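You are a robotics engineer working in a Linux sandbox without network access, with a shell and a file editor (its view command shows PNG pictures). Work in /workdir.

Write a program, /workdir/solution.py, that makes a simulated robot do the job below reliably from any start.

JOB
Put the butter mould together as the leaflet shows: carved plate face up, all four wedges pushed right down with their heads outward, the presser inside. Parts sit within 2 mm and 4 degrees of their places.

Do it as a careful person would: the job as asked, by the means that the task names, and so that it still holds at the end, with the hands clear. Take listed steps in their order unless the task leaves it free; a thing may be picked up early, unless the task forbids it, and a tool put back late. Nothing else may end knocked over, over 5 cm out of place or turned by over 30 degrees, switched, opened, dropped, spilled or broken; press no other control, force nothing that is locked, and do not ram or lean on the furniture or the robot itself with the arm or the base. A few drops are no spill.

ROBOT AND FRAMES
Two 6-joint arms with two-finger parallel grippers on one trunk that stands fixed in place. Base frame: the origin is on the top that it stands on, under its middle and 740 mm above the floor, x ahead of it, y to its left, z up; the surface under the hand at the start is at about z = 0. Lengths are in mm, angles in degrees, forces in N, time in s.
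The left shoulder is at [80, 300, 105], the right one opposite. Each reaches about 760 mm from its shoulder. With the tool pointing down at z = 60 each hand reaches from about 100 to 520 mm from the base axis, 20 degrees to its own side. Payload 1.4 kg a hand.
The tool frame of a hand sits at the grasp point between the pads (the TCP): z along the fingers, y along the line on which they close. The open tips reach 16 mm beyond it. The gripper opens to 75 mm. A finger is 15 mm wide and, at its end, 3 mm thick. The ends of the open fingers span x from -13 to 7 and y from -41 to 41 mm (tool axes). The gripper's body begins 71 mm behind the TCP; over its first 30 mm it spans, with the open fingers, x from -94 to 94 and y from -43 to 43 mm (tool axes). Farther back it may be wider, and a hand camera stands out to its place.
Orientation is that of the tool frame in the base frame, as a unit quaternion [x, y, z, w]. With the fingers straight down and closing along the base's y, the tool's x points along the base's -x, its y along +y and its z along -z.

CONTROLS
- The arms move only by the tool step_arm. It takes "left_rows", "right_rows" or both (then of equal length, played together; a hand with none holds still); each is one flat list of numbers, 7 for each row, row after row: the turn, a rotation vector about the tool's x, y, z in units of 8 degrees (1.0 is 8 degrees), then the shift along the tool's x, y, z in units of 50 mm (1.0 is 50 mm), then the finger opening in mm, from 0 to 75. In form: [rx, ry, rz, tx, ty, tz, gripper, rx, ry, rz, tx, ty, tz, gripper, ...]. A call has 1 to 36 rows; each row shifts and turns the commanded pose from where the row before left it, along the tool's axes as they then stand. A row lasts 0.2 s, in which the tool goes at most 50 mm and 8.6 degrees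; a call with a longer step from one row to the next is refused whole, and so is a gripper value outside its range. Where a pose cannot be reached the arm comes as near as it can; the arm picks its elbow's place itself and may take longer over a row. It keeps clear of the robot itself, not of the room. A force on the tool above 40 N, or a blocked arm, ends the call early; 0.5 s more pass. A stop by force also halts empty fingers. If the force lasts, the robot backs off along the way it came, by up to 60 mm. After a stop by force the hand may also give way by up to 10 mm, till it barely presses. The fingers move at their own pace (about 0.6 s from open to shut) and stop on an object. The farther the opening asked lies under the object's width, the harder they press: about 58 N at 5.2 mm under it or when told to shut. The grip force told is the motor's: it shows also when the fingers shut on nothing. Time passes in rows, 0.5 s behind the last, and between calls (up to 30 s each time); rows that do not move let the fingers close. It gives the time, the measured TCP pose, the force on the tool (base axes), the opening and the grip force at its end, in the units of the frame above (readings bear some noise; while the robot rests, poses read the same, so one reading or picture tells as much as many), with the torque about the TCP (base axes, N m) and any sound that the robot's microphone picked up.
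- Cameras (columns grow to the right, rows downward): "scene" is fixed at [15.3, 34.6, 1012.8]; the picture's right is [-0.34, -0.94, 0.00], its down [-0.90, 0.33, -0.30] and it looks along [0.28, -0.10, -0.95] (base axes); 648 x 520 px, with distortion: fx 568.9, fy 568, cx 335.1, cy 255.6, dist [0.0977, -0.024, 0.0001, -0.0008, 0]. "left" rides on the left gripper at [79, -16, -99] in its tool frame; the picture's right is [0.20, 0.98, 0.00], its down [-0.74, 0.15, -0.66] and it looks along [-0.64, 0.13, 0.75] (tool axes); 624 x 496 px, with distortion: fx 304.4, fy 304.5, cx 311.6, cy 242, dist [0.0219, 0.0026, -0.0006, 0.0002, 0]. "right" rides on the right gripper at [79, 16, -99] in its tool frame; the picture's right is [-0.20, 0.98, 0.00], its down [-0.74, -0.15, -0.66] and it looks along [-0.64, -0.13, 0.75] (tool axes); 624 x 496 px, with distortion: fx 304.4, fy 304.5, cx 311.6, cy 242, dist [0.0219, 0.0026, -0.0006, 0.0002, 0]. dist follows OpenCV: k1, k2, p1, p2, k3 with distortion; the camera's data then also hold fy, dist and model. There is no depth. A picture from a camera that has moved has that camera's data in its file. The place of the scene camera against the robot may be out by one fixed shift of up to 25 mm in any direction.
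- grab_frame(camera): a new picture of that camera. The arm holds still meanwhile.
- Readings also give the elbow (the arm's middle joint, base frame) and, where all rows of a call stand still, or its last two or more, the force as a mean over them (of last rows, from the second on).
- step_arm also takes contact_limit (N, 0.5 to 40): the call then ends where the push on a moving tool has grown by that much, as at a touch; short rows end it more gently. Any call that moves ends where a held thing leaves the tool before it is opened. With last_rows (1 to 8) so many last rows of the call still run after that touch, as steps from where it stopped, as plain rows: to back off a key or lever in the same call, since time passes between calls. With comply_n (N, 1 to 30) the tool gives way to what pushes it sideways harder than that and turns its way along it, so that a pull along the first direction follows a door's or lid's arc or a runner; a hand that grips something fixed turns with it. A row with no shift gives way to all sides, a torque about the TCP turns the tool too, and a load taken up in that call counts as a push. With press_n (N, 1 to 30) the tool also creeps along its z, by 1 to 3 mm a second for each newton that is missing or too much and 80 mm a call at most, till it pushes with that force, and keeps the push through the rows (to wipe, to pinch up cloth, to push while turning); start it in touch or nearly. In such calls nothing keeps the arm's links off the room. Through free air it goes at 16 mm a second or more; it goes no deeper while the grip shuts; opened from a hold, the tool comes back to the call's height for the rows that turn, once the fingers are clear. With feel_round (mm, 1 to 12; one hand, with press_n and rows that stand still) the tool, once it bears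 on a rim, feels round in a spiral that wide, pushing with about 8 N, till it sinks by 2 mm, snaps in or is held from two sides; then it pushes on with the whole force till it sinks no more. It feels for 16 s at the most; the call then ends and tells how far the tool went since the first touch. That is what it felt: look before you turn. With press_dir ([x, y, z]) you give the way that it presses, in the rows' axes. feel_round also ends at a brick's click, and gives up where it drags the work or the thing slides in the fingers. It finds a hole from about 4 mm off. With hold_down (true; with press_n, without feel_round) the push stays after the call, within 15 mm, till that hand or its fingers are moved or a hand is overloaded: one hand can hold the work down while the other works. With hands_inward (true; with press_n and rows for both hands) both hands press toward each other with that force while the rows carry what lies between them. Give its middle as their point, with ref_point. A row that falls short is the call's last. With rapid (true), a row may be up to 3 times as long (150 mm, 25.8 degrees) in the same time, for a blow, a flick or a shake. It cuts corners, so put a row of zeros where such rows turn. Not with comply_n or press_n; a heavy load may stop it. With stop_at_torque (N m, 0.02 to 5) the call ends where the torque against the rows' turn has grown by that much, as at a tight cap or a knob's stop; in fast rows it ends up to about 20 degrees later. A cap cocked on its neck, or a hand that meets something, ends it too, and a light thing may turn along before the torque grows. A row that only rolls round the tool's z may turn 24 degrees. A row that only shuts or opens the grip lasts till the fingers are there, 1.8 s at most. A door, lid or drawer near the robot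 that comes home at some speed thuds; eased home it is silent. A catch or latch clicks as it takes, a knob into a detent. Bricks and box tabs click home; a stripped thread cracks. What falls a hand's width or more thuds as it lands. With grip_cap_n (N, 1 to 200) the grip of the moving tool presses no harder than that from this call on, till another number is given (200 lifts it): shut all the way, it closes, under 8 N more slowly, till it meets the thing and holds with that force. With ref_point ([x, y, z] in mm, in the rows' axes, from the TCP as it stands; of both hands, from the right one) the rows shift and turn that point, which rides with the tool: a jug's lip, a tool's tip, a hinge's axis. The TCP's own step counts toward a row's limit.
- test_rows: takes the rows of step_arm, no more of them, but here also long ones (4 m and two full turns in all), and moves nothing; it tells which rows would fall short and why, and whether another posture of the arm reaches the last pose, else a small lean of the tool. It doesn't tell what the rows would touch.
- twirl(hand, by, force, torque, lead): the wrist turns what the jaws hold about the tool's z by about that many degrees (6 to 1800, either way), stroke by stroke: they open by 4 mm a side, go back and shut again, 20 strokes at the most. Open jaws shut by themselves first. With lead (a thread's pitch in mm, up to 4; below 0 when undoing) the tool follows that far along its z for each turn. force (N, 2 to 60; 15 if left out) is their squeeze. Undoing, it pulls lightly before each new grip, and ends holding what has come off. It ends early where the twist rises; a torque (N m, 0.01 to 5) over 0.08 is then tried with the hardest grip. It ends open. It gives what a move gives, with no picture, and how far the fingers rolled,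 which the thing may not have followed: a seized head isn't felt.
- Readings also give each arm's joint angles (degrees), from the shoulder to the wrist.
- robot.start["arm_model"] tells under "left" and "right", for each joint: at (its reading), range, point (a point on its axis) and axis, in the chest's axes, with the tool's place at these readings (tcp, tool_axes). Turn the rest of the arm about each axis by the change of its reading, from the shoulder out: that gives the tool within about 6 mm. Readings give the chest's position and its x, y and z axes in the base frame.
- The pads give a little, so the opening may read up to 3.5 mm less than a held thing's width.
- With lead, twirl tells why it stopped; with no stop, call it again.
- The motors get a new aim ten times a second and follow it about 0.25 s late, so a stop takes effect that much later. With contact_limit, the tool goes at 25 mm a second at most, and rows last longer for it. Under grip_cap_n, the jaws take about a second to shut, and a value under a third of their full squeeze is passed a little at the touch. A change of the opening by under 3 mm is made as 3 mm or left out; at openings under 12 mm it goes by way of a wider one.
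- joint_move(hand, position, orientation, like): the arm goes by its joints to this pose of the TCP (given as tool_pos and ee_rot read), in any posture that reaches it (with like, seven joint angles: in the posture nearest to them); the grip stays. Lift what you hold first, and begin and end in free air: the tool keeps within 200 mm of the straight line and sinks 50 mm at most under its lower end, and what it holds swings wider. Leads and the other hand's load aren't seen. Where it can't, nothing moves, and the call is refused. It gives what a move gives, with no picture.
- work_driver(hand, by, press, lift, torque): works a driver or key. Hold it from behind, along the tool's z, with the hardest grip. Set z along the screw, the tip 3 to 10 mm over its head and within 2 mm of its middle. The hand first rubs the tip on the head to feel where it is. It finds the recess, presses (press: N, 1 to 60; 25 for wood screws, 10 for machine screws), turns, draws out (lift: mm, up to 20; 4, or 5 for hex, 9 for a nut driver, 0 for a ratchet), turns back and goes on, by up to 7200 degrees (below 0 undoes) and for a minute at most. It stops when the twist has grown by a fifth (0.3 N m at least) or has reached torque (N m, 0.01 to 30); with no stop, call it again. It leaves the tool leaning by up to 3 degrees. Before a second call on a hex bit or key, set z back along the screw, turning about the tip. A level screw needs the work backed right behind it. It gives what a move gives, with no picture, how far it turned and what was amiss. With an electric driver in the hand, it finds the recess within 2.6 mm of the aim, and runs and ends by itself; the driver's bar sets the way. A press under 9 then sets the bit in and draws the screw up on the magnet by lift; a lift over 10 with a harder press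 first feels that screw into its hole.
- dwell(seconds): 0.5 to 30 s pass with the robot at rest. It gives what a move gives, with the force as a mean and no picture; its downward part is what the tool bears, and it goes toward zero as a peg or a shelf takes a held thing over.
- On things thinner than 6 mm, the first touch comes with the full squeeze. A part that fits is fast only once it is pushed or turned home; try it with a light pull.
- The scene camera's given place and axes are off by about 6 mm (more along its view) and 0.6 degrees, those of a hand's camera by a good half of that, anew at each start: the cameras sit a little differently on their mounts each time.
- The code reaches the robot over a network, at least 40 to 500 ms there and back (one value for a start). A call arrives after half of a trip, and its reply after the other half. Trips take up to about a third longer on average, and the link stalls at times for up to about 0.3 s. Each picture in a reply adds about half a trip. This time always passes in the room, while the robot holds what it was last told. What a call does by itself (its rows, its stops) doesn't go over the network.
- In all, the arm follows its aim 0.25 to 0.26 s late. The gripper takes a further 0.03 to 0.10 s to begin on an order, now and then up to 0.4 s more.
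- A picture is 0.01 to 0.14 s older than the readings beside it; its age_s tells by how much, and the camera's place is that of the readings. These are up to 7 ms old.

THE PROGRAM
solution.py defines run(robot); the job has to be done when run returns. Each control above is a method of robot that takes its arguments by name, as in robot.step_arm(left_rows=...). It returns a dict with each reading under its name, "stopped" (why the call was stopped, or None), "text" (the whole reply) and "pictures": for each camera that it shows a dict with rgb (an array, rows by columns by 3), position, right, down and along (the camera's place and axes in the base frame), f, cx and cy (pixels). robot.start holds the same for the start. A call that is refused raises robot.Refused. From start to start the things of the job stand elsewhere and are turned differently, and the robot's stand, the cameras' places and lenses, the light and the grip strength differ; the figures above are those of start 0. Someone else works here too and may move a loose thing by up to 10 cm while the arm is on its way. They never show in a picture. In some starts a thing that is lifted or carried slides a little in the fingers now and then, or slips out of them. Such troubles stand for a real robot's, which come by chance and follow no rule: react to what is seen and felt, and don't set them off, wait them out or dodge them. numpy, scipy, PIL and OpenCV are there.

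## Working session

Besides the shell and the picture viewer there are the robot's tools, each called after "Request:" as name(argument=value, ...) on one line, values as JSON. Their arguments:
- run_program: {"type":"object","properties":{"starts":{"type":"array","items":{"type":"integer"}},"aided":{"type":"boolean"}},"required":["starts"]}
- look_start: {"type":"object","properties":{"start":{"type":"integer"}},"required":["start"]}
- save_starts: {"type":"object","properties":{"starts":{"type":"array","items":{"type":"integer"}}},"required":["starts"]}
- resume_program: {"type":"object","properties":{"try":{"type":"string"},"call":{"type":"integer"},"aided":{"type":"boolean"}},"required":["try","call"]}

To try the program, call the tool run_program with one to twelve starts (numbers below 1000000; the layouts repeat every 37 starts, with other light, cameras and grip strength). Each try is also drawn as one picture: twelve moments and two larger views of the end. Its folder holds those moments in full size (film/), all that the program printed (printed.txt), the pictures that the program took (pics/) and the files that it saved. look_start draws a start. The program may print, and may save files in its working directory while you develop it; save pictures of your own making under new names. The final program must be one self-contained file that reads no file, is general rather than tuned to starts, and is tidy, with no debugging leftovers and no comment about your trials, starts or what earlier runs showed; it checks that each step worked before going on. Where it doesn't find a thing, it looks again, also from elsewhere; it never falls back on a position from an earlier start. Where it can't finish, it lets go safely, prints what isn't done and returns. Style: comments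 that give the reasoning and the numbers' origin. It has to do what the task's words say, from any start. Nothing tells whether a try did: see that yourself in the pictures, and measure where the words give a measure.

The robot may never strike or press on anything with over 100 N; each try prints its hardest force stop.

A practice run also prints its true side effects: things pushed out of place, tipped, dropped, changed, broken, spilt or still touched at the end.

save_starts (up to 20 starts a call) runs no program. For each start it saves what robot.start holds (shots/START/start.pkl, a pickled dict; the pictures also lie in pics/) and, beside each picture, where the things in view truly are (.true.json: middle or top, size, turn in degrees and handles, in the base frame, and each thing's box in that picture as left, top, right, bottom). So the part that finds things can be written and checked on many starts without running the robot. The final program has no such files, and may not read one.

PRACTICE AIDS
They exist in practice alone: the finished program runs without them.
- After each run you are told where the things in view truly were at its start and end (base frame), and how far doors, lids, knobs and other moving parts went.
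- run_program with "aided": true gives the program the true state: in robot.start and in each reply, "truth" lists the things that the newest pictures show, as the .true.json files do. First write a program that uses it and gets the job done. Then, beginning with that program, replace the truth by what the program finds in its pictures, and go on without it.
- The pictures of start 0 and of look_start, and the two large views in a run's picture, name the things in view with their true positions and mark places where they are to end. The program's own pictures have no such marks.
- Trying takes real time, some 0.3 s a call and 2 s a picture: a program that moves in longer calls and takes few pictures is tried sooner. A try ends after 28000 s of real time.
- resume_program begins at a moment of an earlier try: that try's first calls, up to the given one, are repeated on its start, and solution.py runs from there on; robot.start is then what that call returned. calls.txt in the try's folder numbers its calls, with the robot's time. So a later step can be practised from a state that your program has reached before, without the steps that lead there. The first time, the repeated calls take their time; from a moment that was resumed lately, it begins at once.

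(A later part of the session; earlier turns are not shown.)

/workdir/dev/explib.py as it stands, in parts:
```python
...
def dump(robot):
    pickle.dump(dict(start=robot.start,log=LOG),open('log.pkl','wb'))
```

Request:
run_program(starts=[0], aided=true)

```text
start 0: the program ran to its end; ended at 84 s after 67 calls; force stops 0; side effects: none; picture: runs/005_start0/film.png
truly, at the start (base frame, mm): mould board middle [394.0, -61.0, 12.0], turned -89.0 degrees; carved plate middle [241.0, -296.0, 6.0], turned -157.0 degrees; mould side middle [305.0, 231.0, 43.0], turned -104.0 degrees; arched mould end middle [406.0, 205.0, 46.0], turned -14.0 degrees; wedge middle [396.0, -298.0, 43.0], turned -73.0 degrees; wedge middle [407.0, -335.0, 43.0], turned -73.0 degrees; mould side middle [356.0, 218.0, 43.0], turned -104.0 degrees; arched mould end middle [457.0, 192.0, 46.0], turned -14.0 degrees; wedge middle [418.0, -371.0, 43.0], turned -73.0 degrees; wedge middle [429.0, -408.0, 43.0], turned -73.0 degrees; butter presser middle [484.0, -521.0, 42.0], turned -156.0 degrees; wedge block middle [411.0, -350.0, 15.0], turned -73.0 degrees; drying rack middle [381.0, 212.0, 10.0], turned -14.0 degrees; butter mould leaflet middle [670.0, -96.0, 133.0], turned -92.0 degrees
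truly, at the end (base frame, mm): mould board middle [394.0, -61.0, 12.0], turned -89.0 degrees; carved plate middle [241.0, -296.0, 6.0], turned -157.0 degrees; mould side middle [305.0, 231.0, 43.0], turned -104.0 degrees; arched mould end middle [406.0, 205.0, 46.0], turned -14.0 degrees; wedge middle [396.0, -298.0, 43.0], turned -73.0 degrees; wedge middle [407.0, -335.0, 43.0], turned -73.0 degrees; mould side middle [356.0, 218.0, 43.0], turned -104.0 degrees; arched mould end middle [457.0, 192.0, 46.0], turned -14.0 degrees; wedge middle [418.0, -371.0, 43.0], turned -73.0 degrees; wedge middle [429.0, -408.0, 43.0], turned -73.0 degrees; butter presser middle [484.0, -521.0, 42.0], turned -156.0 degrees; wedge block middle [411.0, -350.0, 15.0], turned -73.0 degrees; drying rack middle [381.0, 212.0, 10.0], turned -14.0 degrees; butter mould leaflet middle [670.0, -96.0, 133.0], turned -92.0 degrees
 F [-1.5, -1.7, -0.6] gap 74.9 t 24.7 None []
right cmd [ 360. -150.  110.] err [-0.3  1.5 -1.8] [-0.2   0.3   0.74] F [1.6, 1.0, 1.0] gap 74.9 t 27.4 None []
right cmd [ 250. -296.  110.] err [0.2 1.5 0.3] [-0.04  0.16  0.41] F [1.3, 0.4, -0.4] gap 74.9 t 30.9 None []
right cmd [ 241. -296.   45.] err [2.2 1.2 0.9] [-0.59 -0.17  0.28] F [0.3, -0.4, 1.2] gap 74.9 t 32.5 None []
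right cmd [ 241. -296.   45.] err [-0.9  0.1 -0.9] [ 0.25  0.52 -0.63] F [-0.9, 0.3, -0.3] gap 74.9 t 36.0 None []
right cmd [ 250. -296.  130.] err [-1.2  0.2 -1.9] [0.08 0.24 0.61] F [-2.4, -1.3, -2.4] gap 74.9 t 37.5 None []
right cmd [ 400. -320.  110.] err [-1.1  1.  -0.1] [0.   0.   0.02] F [-2.5, 0.5, -1.1] gap 74.9 t 39.2 None []
right cmd [ 400. -330.  105.] err [-0.4  2.  -0.9] [-0.02  0.16  0.66] F [1.2, 0.3, 0.8] gap 74.9 t 42.7 None []
right cmd [ 400. -330.  105.] err [-0.4  0.3 -0.7] [-0.14  0.39 -0.42] F [-0.8, 0.9, -0.4] gap 74.9 t 48.6 None []
right cmd [ 400. -330.  105.] err [-1.3  1.   0.8] [-0.12 -0.44  0.57] F [-1.8, -0.1, -0.1] gap 74.9 t 53.4 None []
right cmd [ 440. -490.  115.] err [1.4 0.5 2.4] [-0.03 -0.5   0.48] F [-3.3, 1.6, -1.1] gap 74.9 t 55.5 None []
right cmd [ 440. -510.  115.] err [-1.9 -1.6  2.4] [-0.27 -0.26 -0.51] F [1.5, -1.2, 1.1] gap 74.9 t 59.3 None []
right cmd [ 380. -300.  260.] err [ 0.4 -1.2  1.5] [ 0.03  0.09 -0.11] F [1.6, -0.4, 1.2] gap 74.9 t 61.8 None []
left cmd [300. 230. 150.] err [1.5 0.  2.5] [-0.33 -0.77  0.11] F [-0.4, 0.8, 0.8] gap 74.9 t 63.6 None []
left cmd [290. 235. 105.] err [ 1.  -1.2  0.7] [0.01 0.11 0.33] F [2.1, -1.2, 0.3] gap 74.9 t 64.9 None []
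left cmd [320. 300. 105.] err [-1.5 -1.1  0. ] [-0.01 -0.11  0.11] F [-1.9, -1.3, -0.5] gap 74.9 t 66.2 None []
left cmd [330. 300. 105.] err [-0.1  0.2 -0.5] [-0.3   0.42  0.53] F [0.4, 0.5, 0.4] gap 74.9 t 69.7 None []
left cmd [420. 240. 110.] err [-0.8  0.1  0.3] [ 0.14 -0.18  0.1 ] F [-2.9, 1.1, -0.4] gap 74.9 t 71.2 None []
left cmd [420. 230. 110.] err [-0.5 -0.4 -0.3] [-0.1  -0.21 -0.41] F [-2.6, 0.4, -1.6] gap 74.9 t 73.7 None []
left cmd [420. 200. 110.] err [-0.7  0.5 -0.3] [-0.11  0.01 -0.48] F [-3.1, 2.0, -1.8] gap 74.9 t 75.6 None []
left cmd [420. 170. 110.] err [-1.2 -1.  -2.5] [ 0.2   0.3  -0.29] F [-1.0, -0.8, -0.4] gap 74.9 t 79.2 None []
left cmd [330. 170. 110.] err [ 0.7  0.3 -1.3] [0.18 0.14 0.03] F [1.2, -0.4, 1.2] gap 74.9 t 80.7 None []
left cmd [380. 300. 260.] err [ 1.  -0.5 -3.1] [0.08 0.57 0.14] F [0.3, -1.2, -1.2] gap 74.9 t 84.0 None []
```

```bash
cd /workdir; cat > dev/mont.py <<'E'
import sys,pickle,numpy as np,cv2
def mont(ims,cols,out,scale=1):
    h=max(i.shape[0] for i in ims);w=max(i.shape[1] for i in ims)
    rows=(len(ims)+cols-1)//cols
    M=np.zeros((rows*h,cols*w,3),np.uint8)
    for k,i in enumerate(ims): M[k//cols*h:k//cols*h+i.shape[0],k%cols*w:k%cols*w+i.shape[1]]=i
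    if scale!=1: M=cv2.resize(M,None,fx=scale,fy=scale,interpolation=cv2.INTER_CUBIC if scale>1 else cv2.INTER_AREA)
    cv2.imwrite(out,M,[1,92])
if __name__=='__main__':
    log=pickle.load(open(sys.argv[1]+'/log.pkl','rb'))['log']
    idx=eval(sys.argv[2]);ims=[]
    for i in idx:
        im=log[i]['pic']['rgb'][::-1,::-1,::-1].copy();cv2.putText(im,f"{i} {log[i]['tag']}",(5,20),0,.7,(0,255,255),2);ims.append(im)
    mont(ims,int(sys.argv[3]),'v/m.jpg',float(sys.argv[4]) if len(sys.argv)>4 else 1)
E
python3 dev/mont.py runs/005_start0 "[4,5,6,7]" 2 1.6
```

```text
(no output)
```

View /workdir/v/m.jpg

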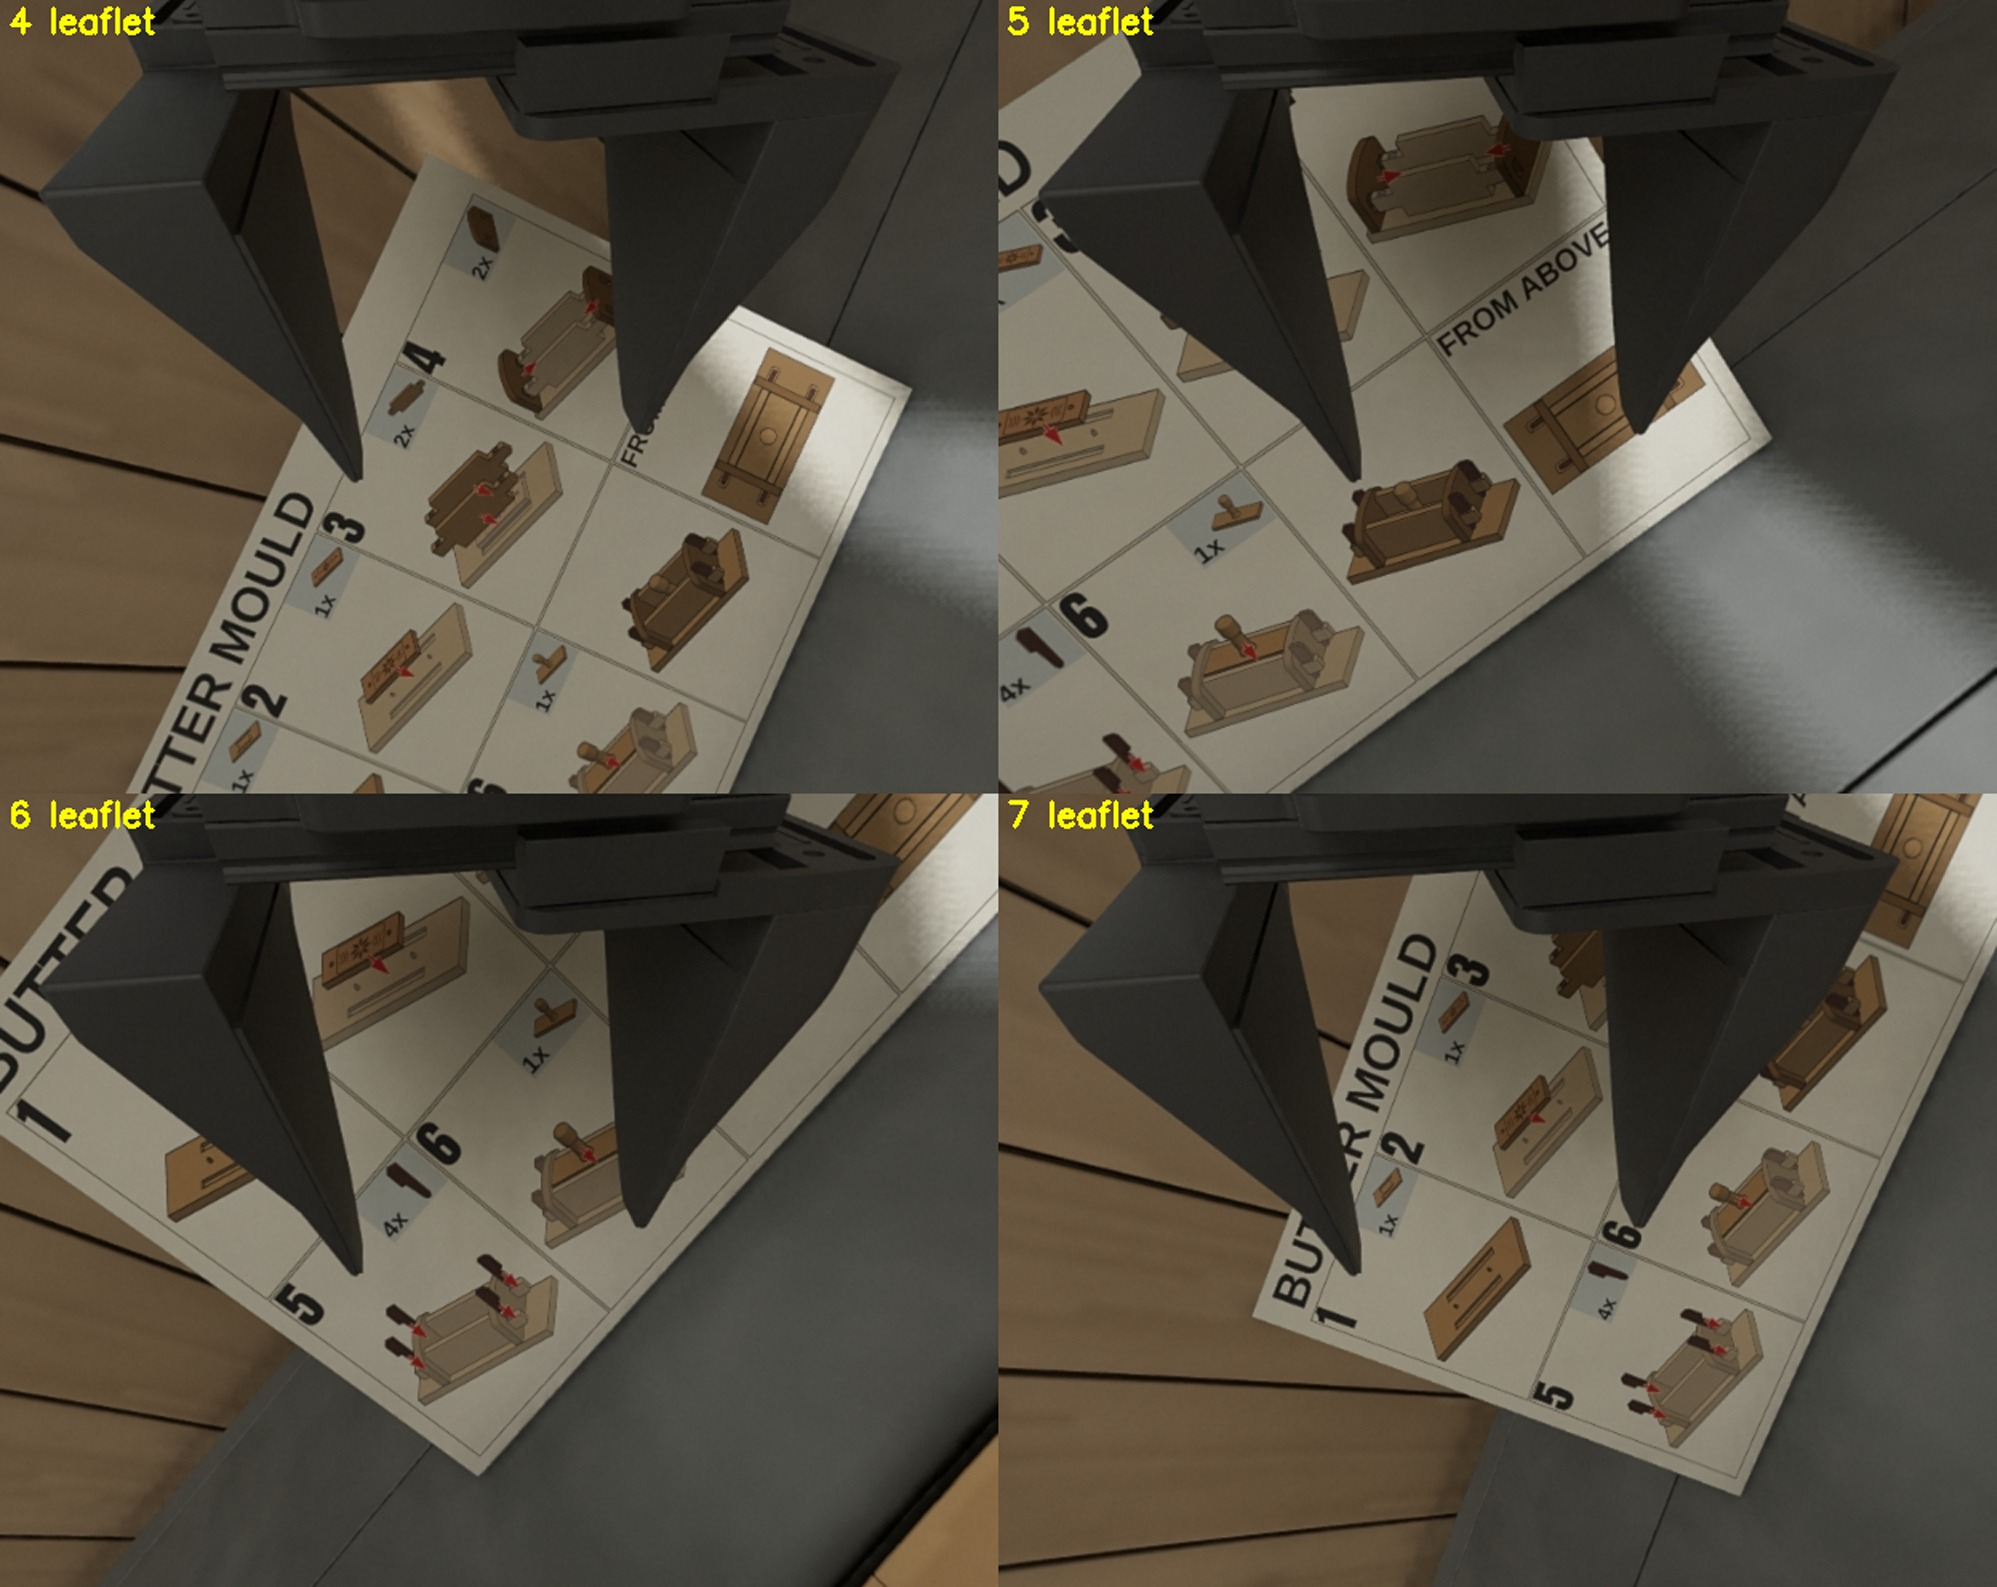

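```bash
cd /workdir; python3 dev/mont.py runs/005_start0 "[9,10,11,12,14,15,16,18,19]" 3 1.05; cp v/m.jpg v/m1.jpg;  python3 dev/mont.py runs/005_start0 "[20,21,22,23,24,25,26,27,28]" 3 1.05; cp v/m.jpg v/m2.jpg; python3 dev/mont.py runs/005_start0 "[29,30,31,32]" 2 1.3
```

```text
(no output)
```

View /workdir/v/m1.jpg

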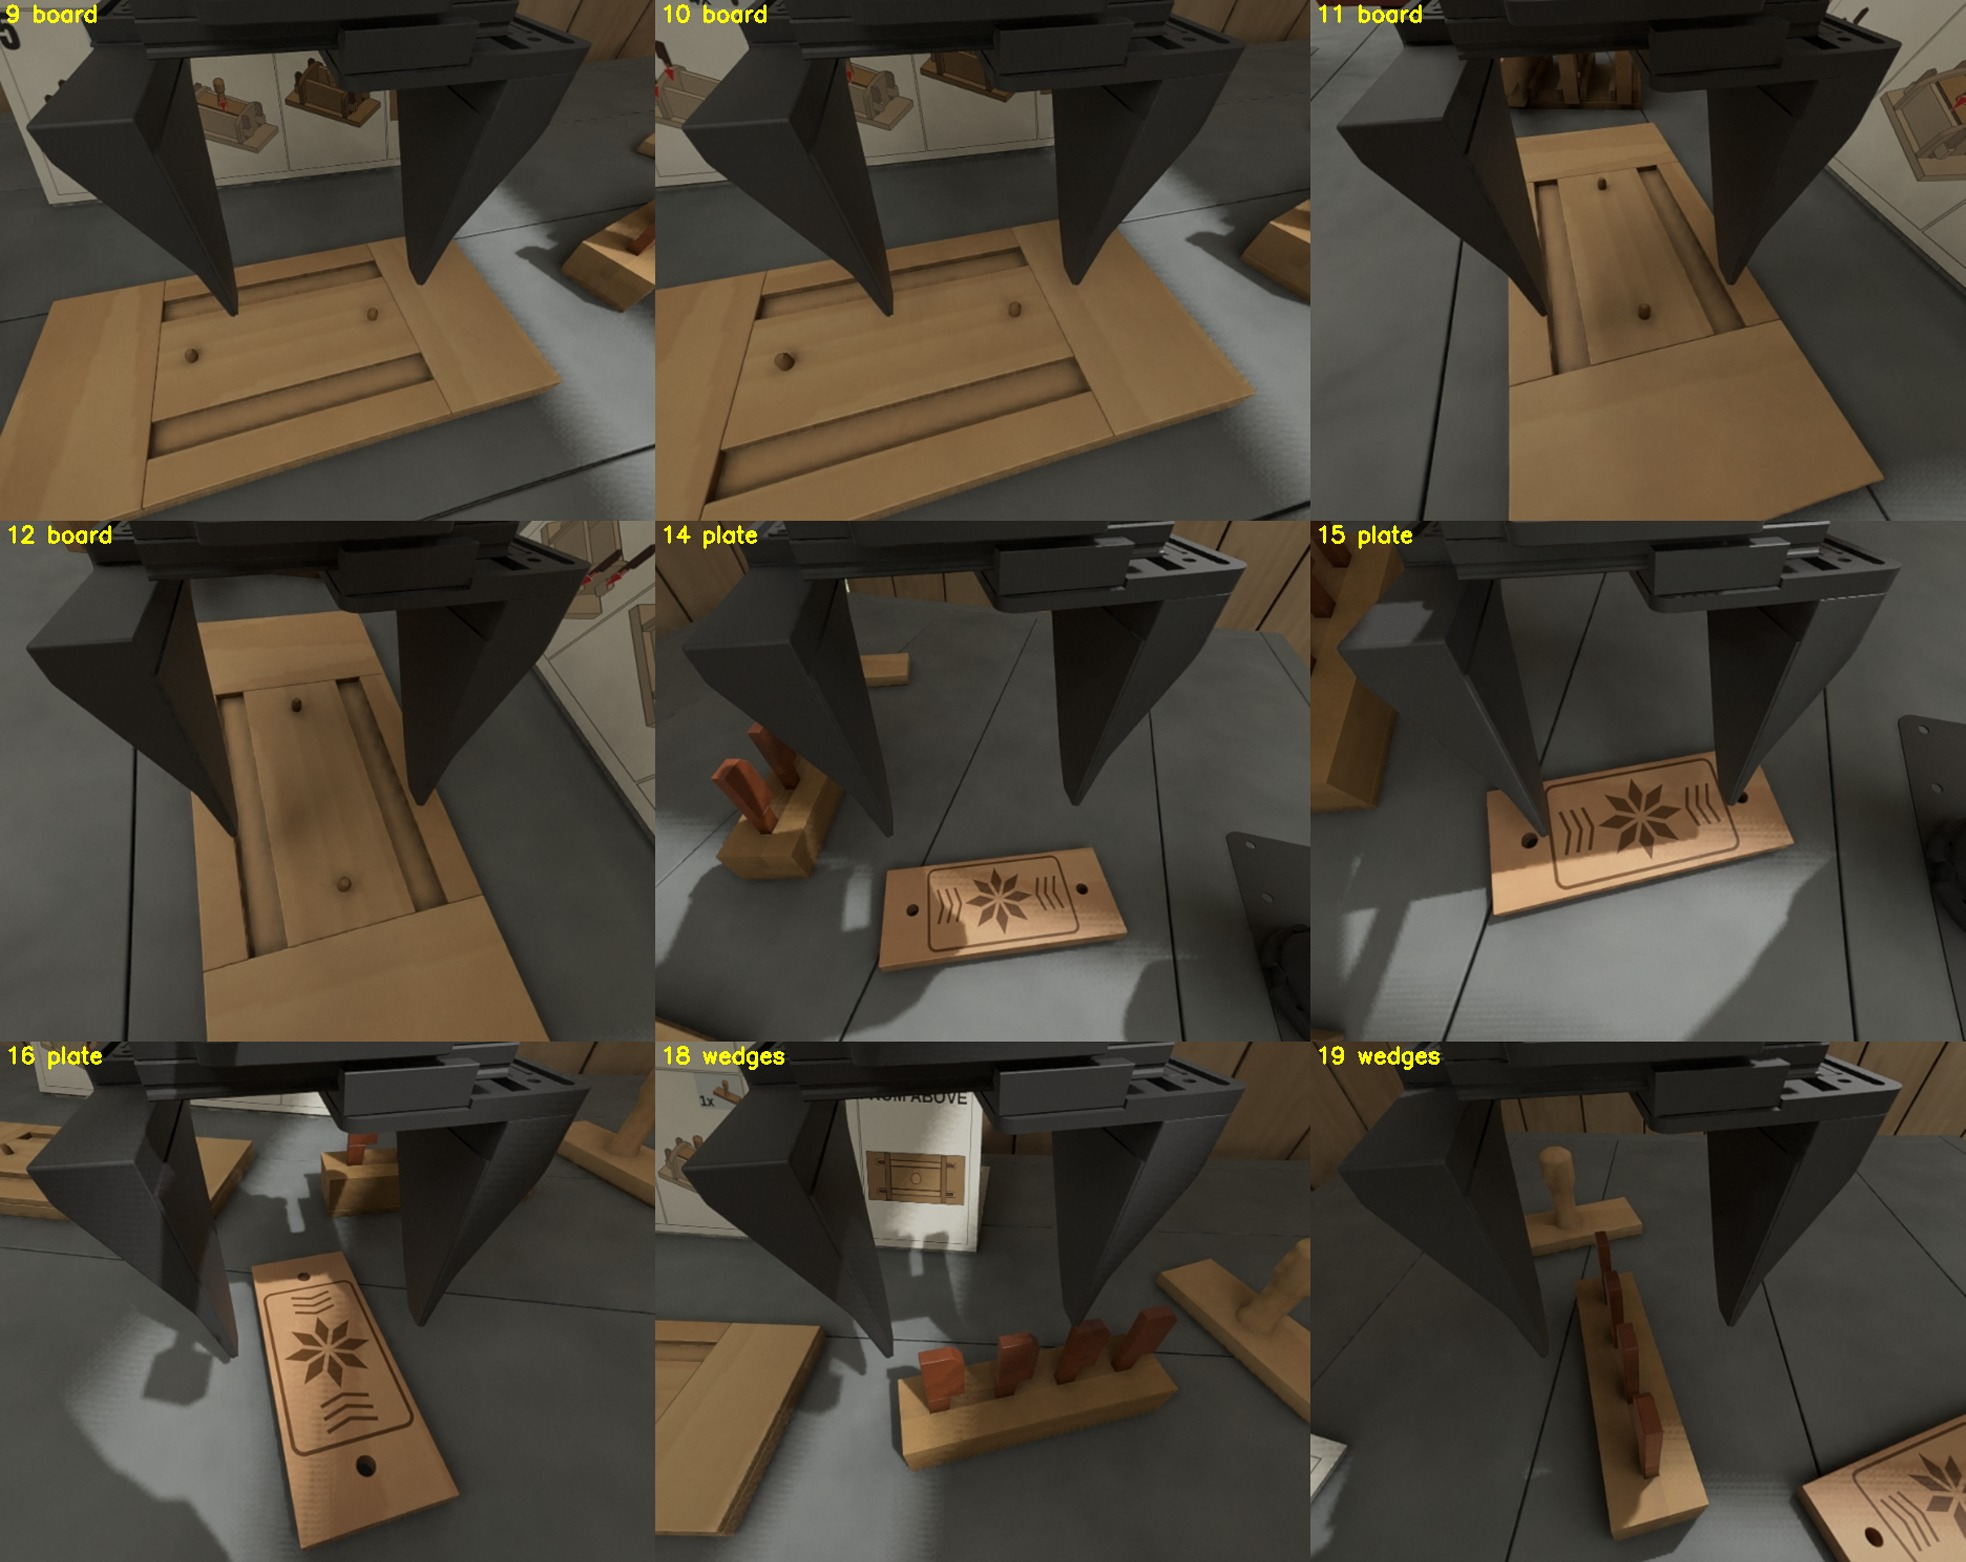

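View /workdir/v/m2.jpg

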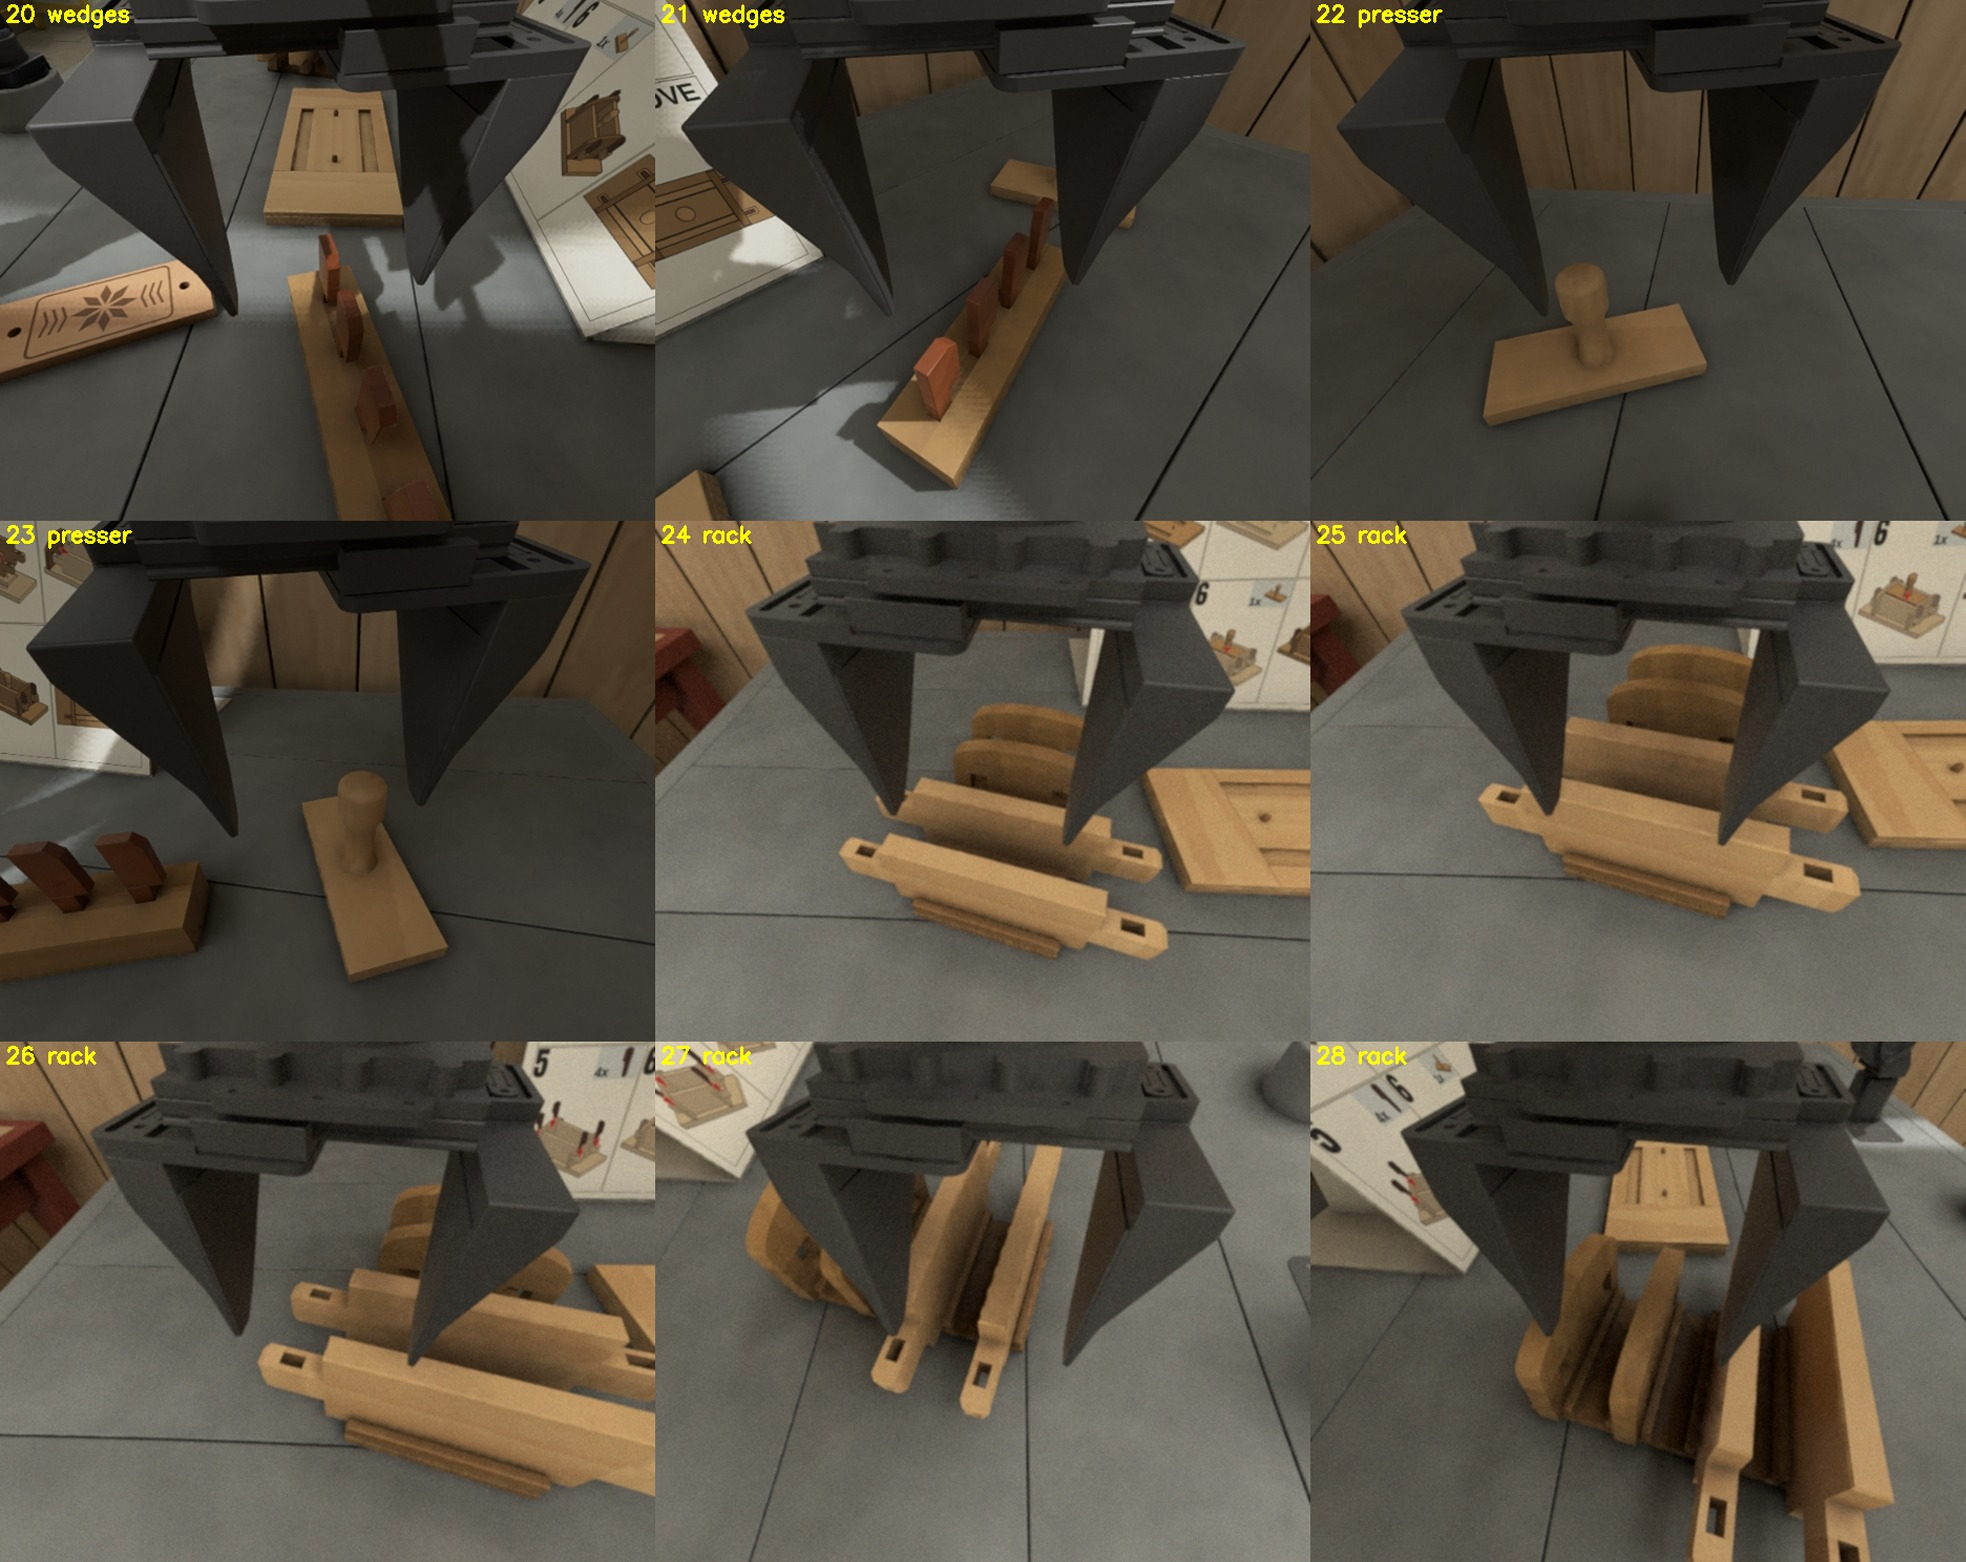

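View /workdir/v/m.jpg

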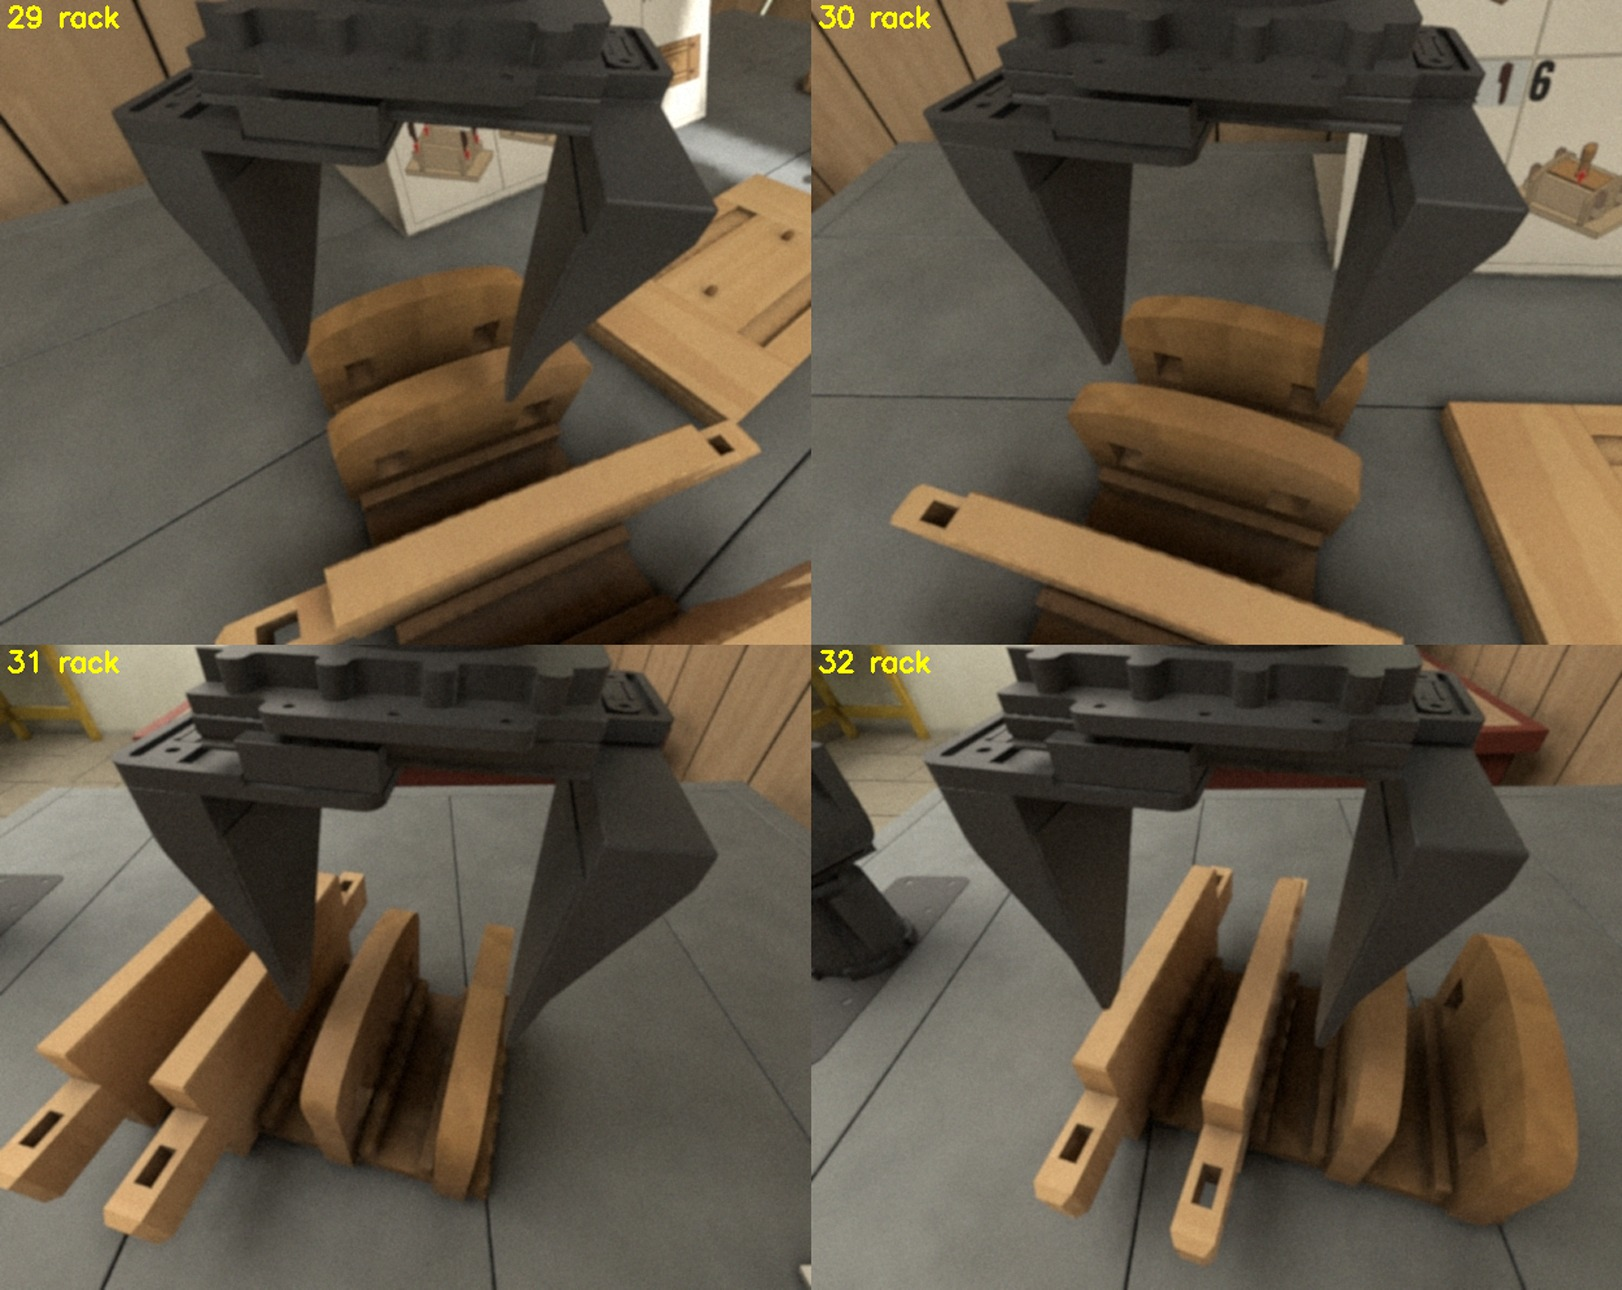

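```bash
cd /workdir; python3 - <<'E'
import json,collections,numpy as np,pickle
S=collections.defaultdict(collections.Counter);L={}
for s in range(37):
    th={}
    for c in ['scene','left','right']:
        for t in json.load(open(f'shots/{s}/pics/000_{c}.true.json'))['things']:
            th[(t['name'],tuple(t['centre']))]=t
    L[s]=list(th.values())
    for t in th.values(): S[t['name']][(tuple(t['size']),tuple(t['foot_top_z']),t['tilt'])]+=1
    def rel(t,b):
        a=np.radians(b['yaw']);d=np.array(t['centre'][:2])-b['centre'][:2]
        return f"({d[0]*np.cos(a)+d[1]*np.sin(a):.0f},{-d[0]*np.sin(a)+d[1]*np.cos(a):.0f},{(t['yaw']-b['yaw']+180)%360-180:.0f})"
    g=lambda n:[t for t in th.values() if t['name']==n]
    if s<9 and g('drying rack'): print(s,'W',*[rel(t,g('wedge block')[0]) for t in g('wedge')],'S',*[rel(t,g('drying rack')[0]) for t in g('mould side')],'E',*[rel(t,g('drying rack')[0]) for t in g('arched mould end')])
for k,v in S.items(): print(k,dict(v))
pickle.dump(L,open('dev/layouts.pkl','wb'))
print([t for t in L[1] if t['name'] in('mould side','arched mould end','butter mould leaflet')])
E
cat > dev/crop.py <<'E'
import sys,pickle,numpy as np,cv2
sys.path.insert(0,'dev')
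from mont import mont
def crop(rgb,x0,y0,w,h,z,grid=10,gain=1.4):
    im=cv2.resize(rgb[y0:y0+h,x0:x0+w,::-1],None,fx=z,fy=z,interpolation=cv2.INTER_CUBIC)
    im=np.clip(im*float(gain),0,255).astype(np.uint8)
    for x in range(-(-x0//grid)*grid,x0+w,grid):
        X=int((x-x0+.5)*z);cv2.line(im,(X,0),(X,6),(0,255,255));
        if x%(2*grid)==0: cv2.putText(im,str(x),(X-12,18),0,.4,(0,255,255))
    for y in range(-(-y0//grid)*grid,y0+h,grid):
        Y=int((y-y0+.5)*z);cv2.line(im,(0,Y),(6,Y),(0,255,255))
        if y%(2*grid)==0: cv2.putText(im,str(y),(8,Y+4),0,.4,(0,255,255))
    return im
E
```

```text
0 W (-54,1,0) (-16,1,0) (22,1,0) (61,0,0) S (-78,0,-90) (-26,-0,-90) E (26,-1,0) (79,-1,0)
2 W (-53,0,0) (-15,0,0) (22,-0,0) (61,-0,0) S (-78,-0,-90) (-25,0,-90) E (26,0,0) (78,0,0)
3 W (-54,0,0) (-16,0,0) (22,-0,0) (60,0,0) S (-77,-0,-90) (-25,-0,-90) E (26,-0,0) (78,0,0)
4 W (-54,-0,0) (-16,-0,0) (23,-0,0) (61,-1,0) S (-78,1,-90) (-26,1,-90) E (26,-1,0) (77,-1,0)
5 W (-54,-0,0) (-17,-0,0) (22,-0,0) (60,-1,0) S (-78,0,-90) (-26,-0,-90) E (25,-0,0) (77,1,0)
6 W (-53,-0,0) (-15,0,0) (23,1,0) (60,0,0) S (-78,-0,-90) (-25,0,-90) E (26,0,0) (78,0,0)
7 W (-54,-0,0) (-16,0,0) (22,-0,0) (60,-0,0) S (-77,0,-90) (-25,1,-90) E (26,1,0) (78,-0,0)
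8 W (-54,1,0) (-16,0,0) (22,-0,0) (60,-1,0) S (-78,-1,-90) (-26,-1,-90) E (26,-1,0) (78,0,0)
mould board {((270.0, 124.0, 24.0), (0.0, 24.0), 0): 37}
carved plate {((138.0, 56.0, 11.0), (0.0, 11.0), 0): 37}
mould side {((220.0, 15.0, 70.0), (8.0, 78.0), 0): 74}
arched mould end {((14.0, 120.0, 76.0), (8.0, 84.0), 0): 74}
wedge {((20.0, 7.0, 74.0), (6.0, 80.0), 1): 148}
butter presser {((138.0, 56.0, 84.0), (0.0, 84.0), 0): 37}
wedge block {((160.0, 44.0, 30.0), (0.0, 30.0), 0): 37}
drying rack {((190.0, 110.0, 20.0), (0.0, 20.0), 0): 36}
butter mould leaflet {((420.0, 193.0, 265.0), (0.0, 265.0), 0): 31}
[{'name': 'mould side', 'centre': [755.0, 141.0, 43.0], 'size': [220.0, 15.0, 70.0], 'yaw': -176.0, 'tilt': 0, 'foot_top_z': [8.0, 78.0]}, {'name': 'arched mould end', 'centre': [763.0, 37.0, 46.0], 'size': [14.0, 120.0, 76.0], 'yaw': -86.0, 'tilt': 0, 'foot_top_z': [8.0, 84.0]}, {'name': 'mould side', 'centre': [759.0, 89.0, 43.0], 'size': [220.0, 15.0, 70.0], 'yaw': -176.0, 'tilt': 0, 'foot_top_z': [8.0, 78.0]}, {'name': 'arched mould end', 'centre': [767.0, -15.0, 46.0], 'size': [14.0, 120.0, 76.0], 'yaw': -86.0, 'tilt': 0, 'foot_top_z': [8.0, 84.0]}, {'name': 'butter mould leaflet', 'centre': [575.0, -252.0, 133.0], 'size': [420.0, 193.0, 265.0], 'yaw': -167.0, 'tilt': 0, 'foot_top_z': [0.0, 265.0], 'box': [345, -14, 642, 504]}]
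```

```bash
cd /workdir; cat > /tmp/c.py <<'E'
import sys;sys.path.insert(0,'dev')
from crop import *
log=pickle.load(open('runs/005_start0/log.pkl','rb'))['log']
f=lambda i:np.ascontiguousarray(log[i]['pic']['rgb'][::-1,::-1])
ims=[crop(f(18),220,240,160,120,4,gain=1.8),crop(f(23),20,280,160,120,4,gain=2.6),crop(f(10),30,230,160,120,4),
crop(f(10),20,370,160,120,4),crop(f(32),150,360,160,120,4,gain=1.1),crop(f(26),230,210,160,120,4,gain=1.1),
crop(f(30),190,260,160,120,4,gain=1.7),crop(f(32),460,220,160,120,4,gain=1.7),crop(f(22),190,240,160,120,4,gain=2)]
mont(ims,3,'v/m.jpg')
E
python3 /tmp/c.py
```

```text
(no output)
```

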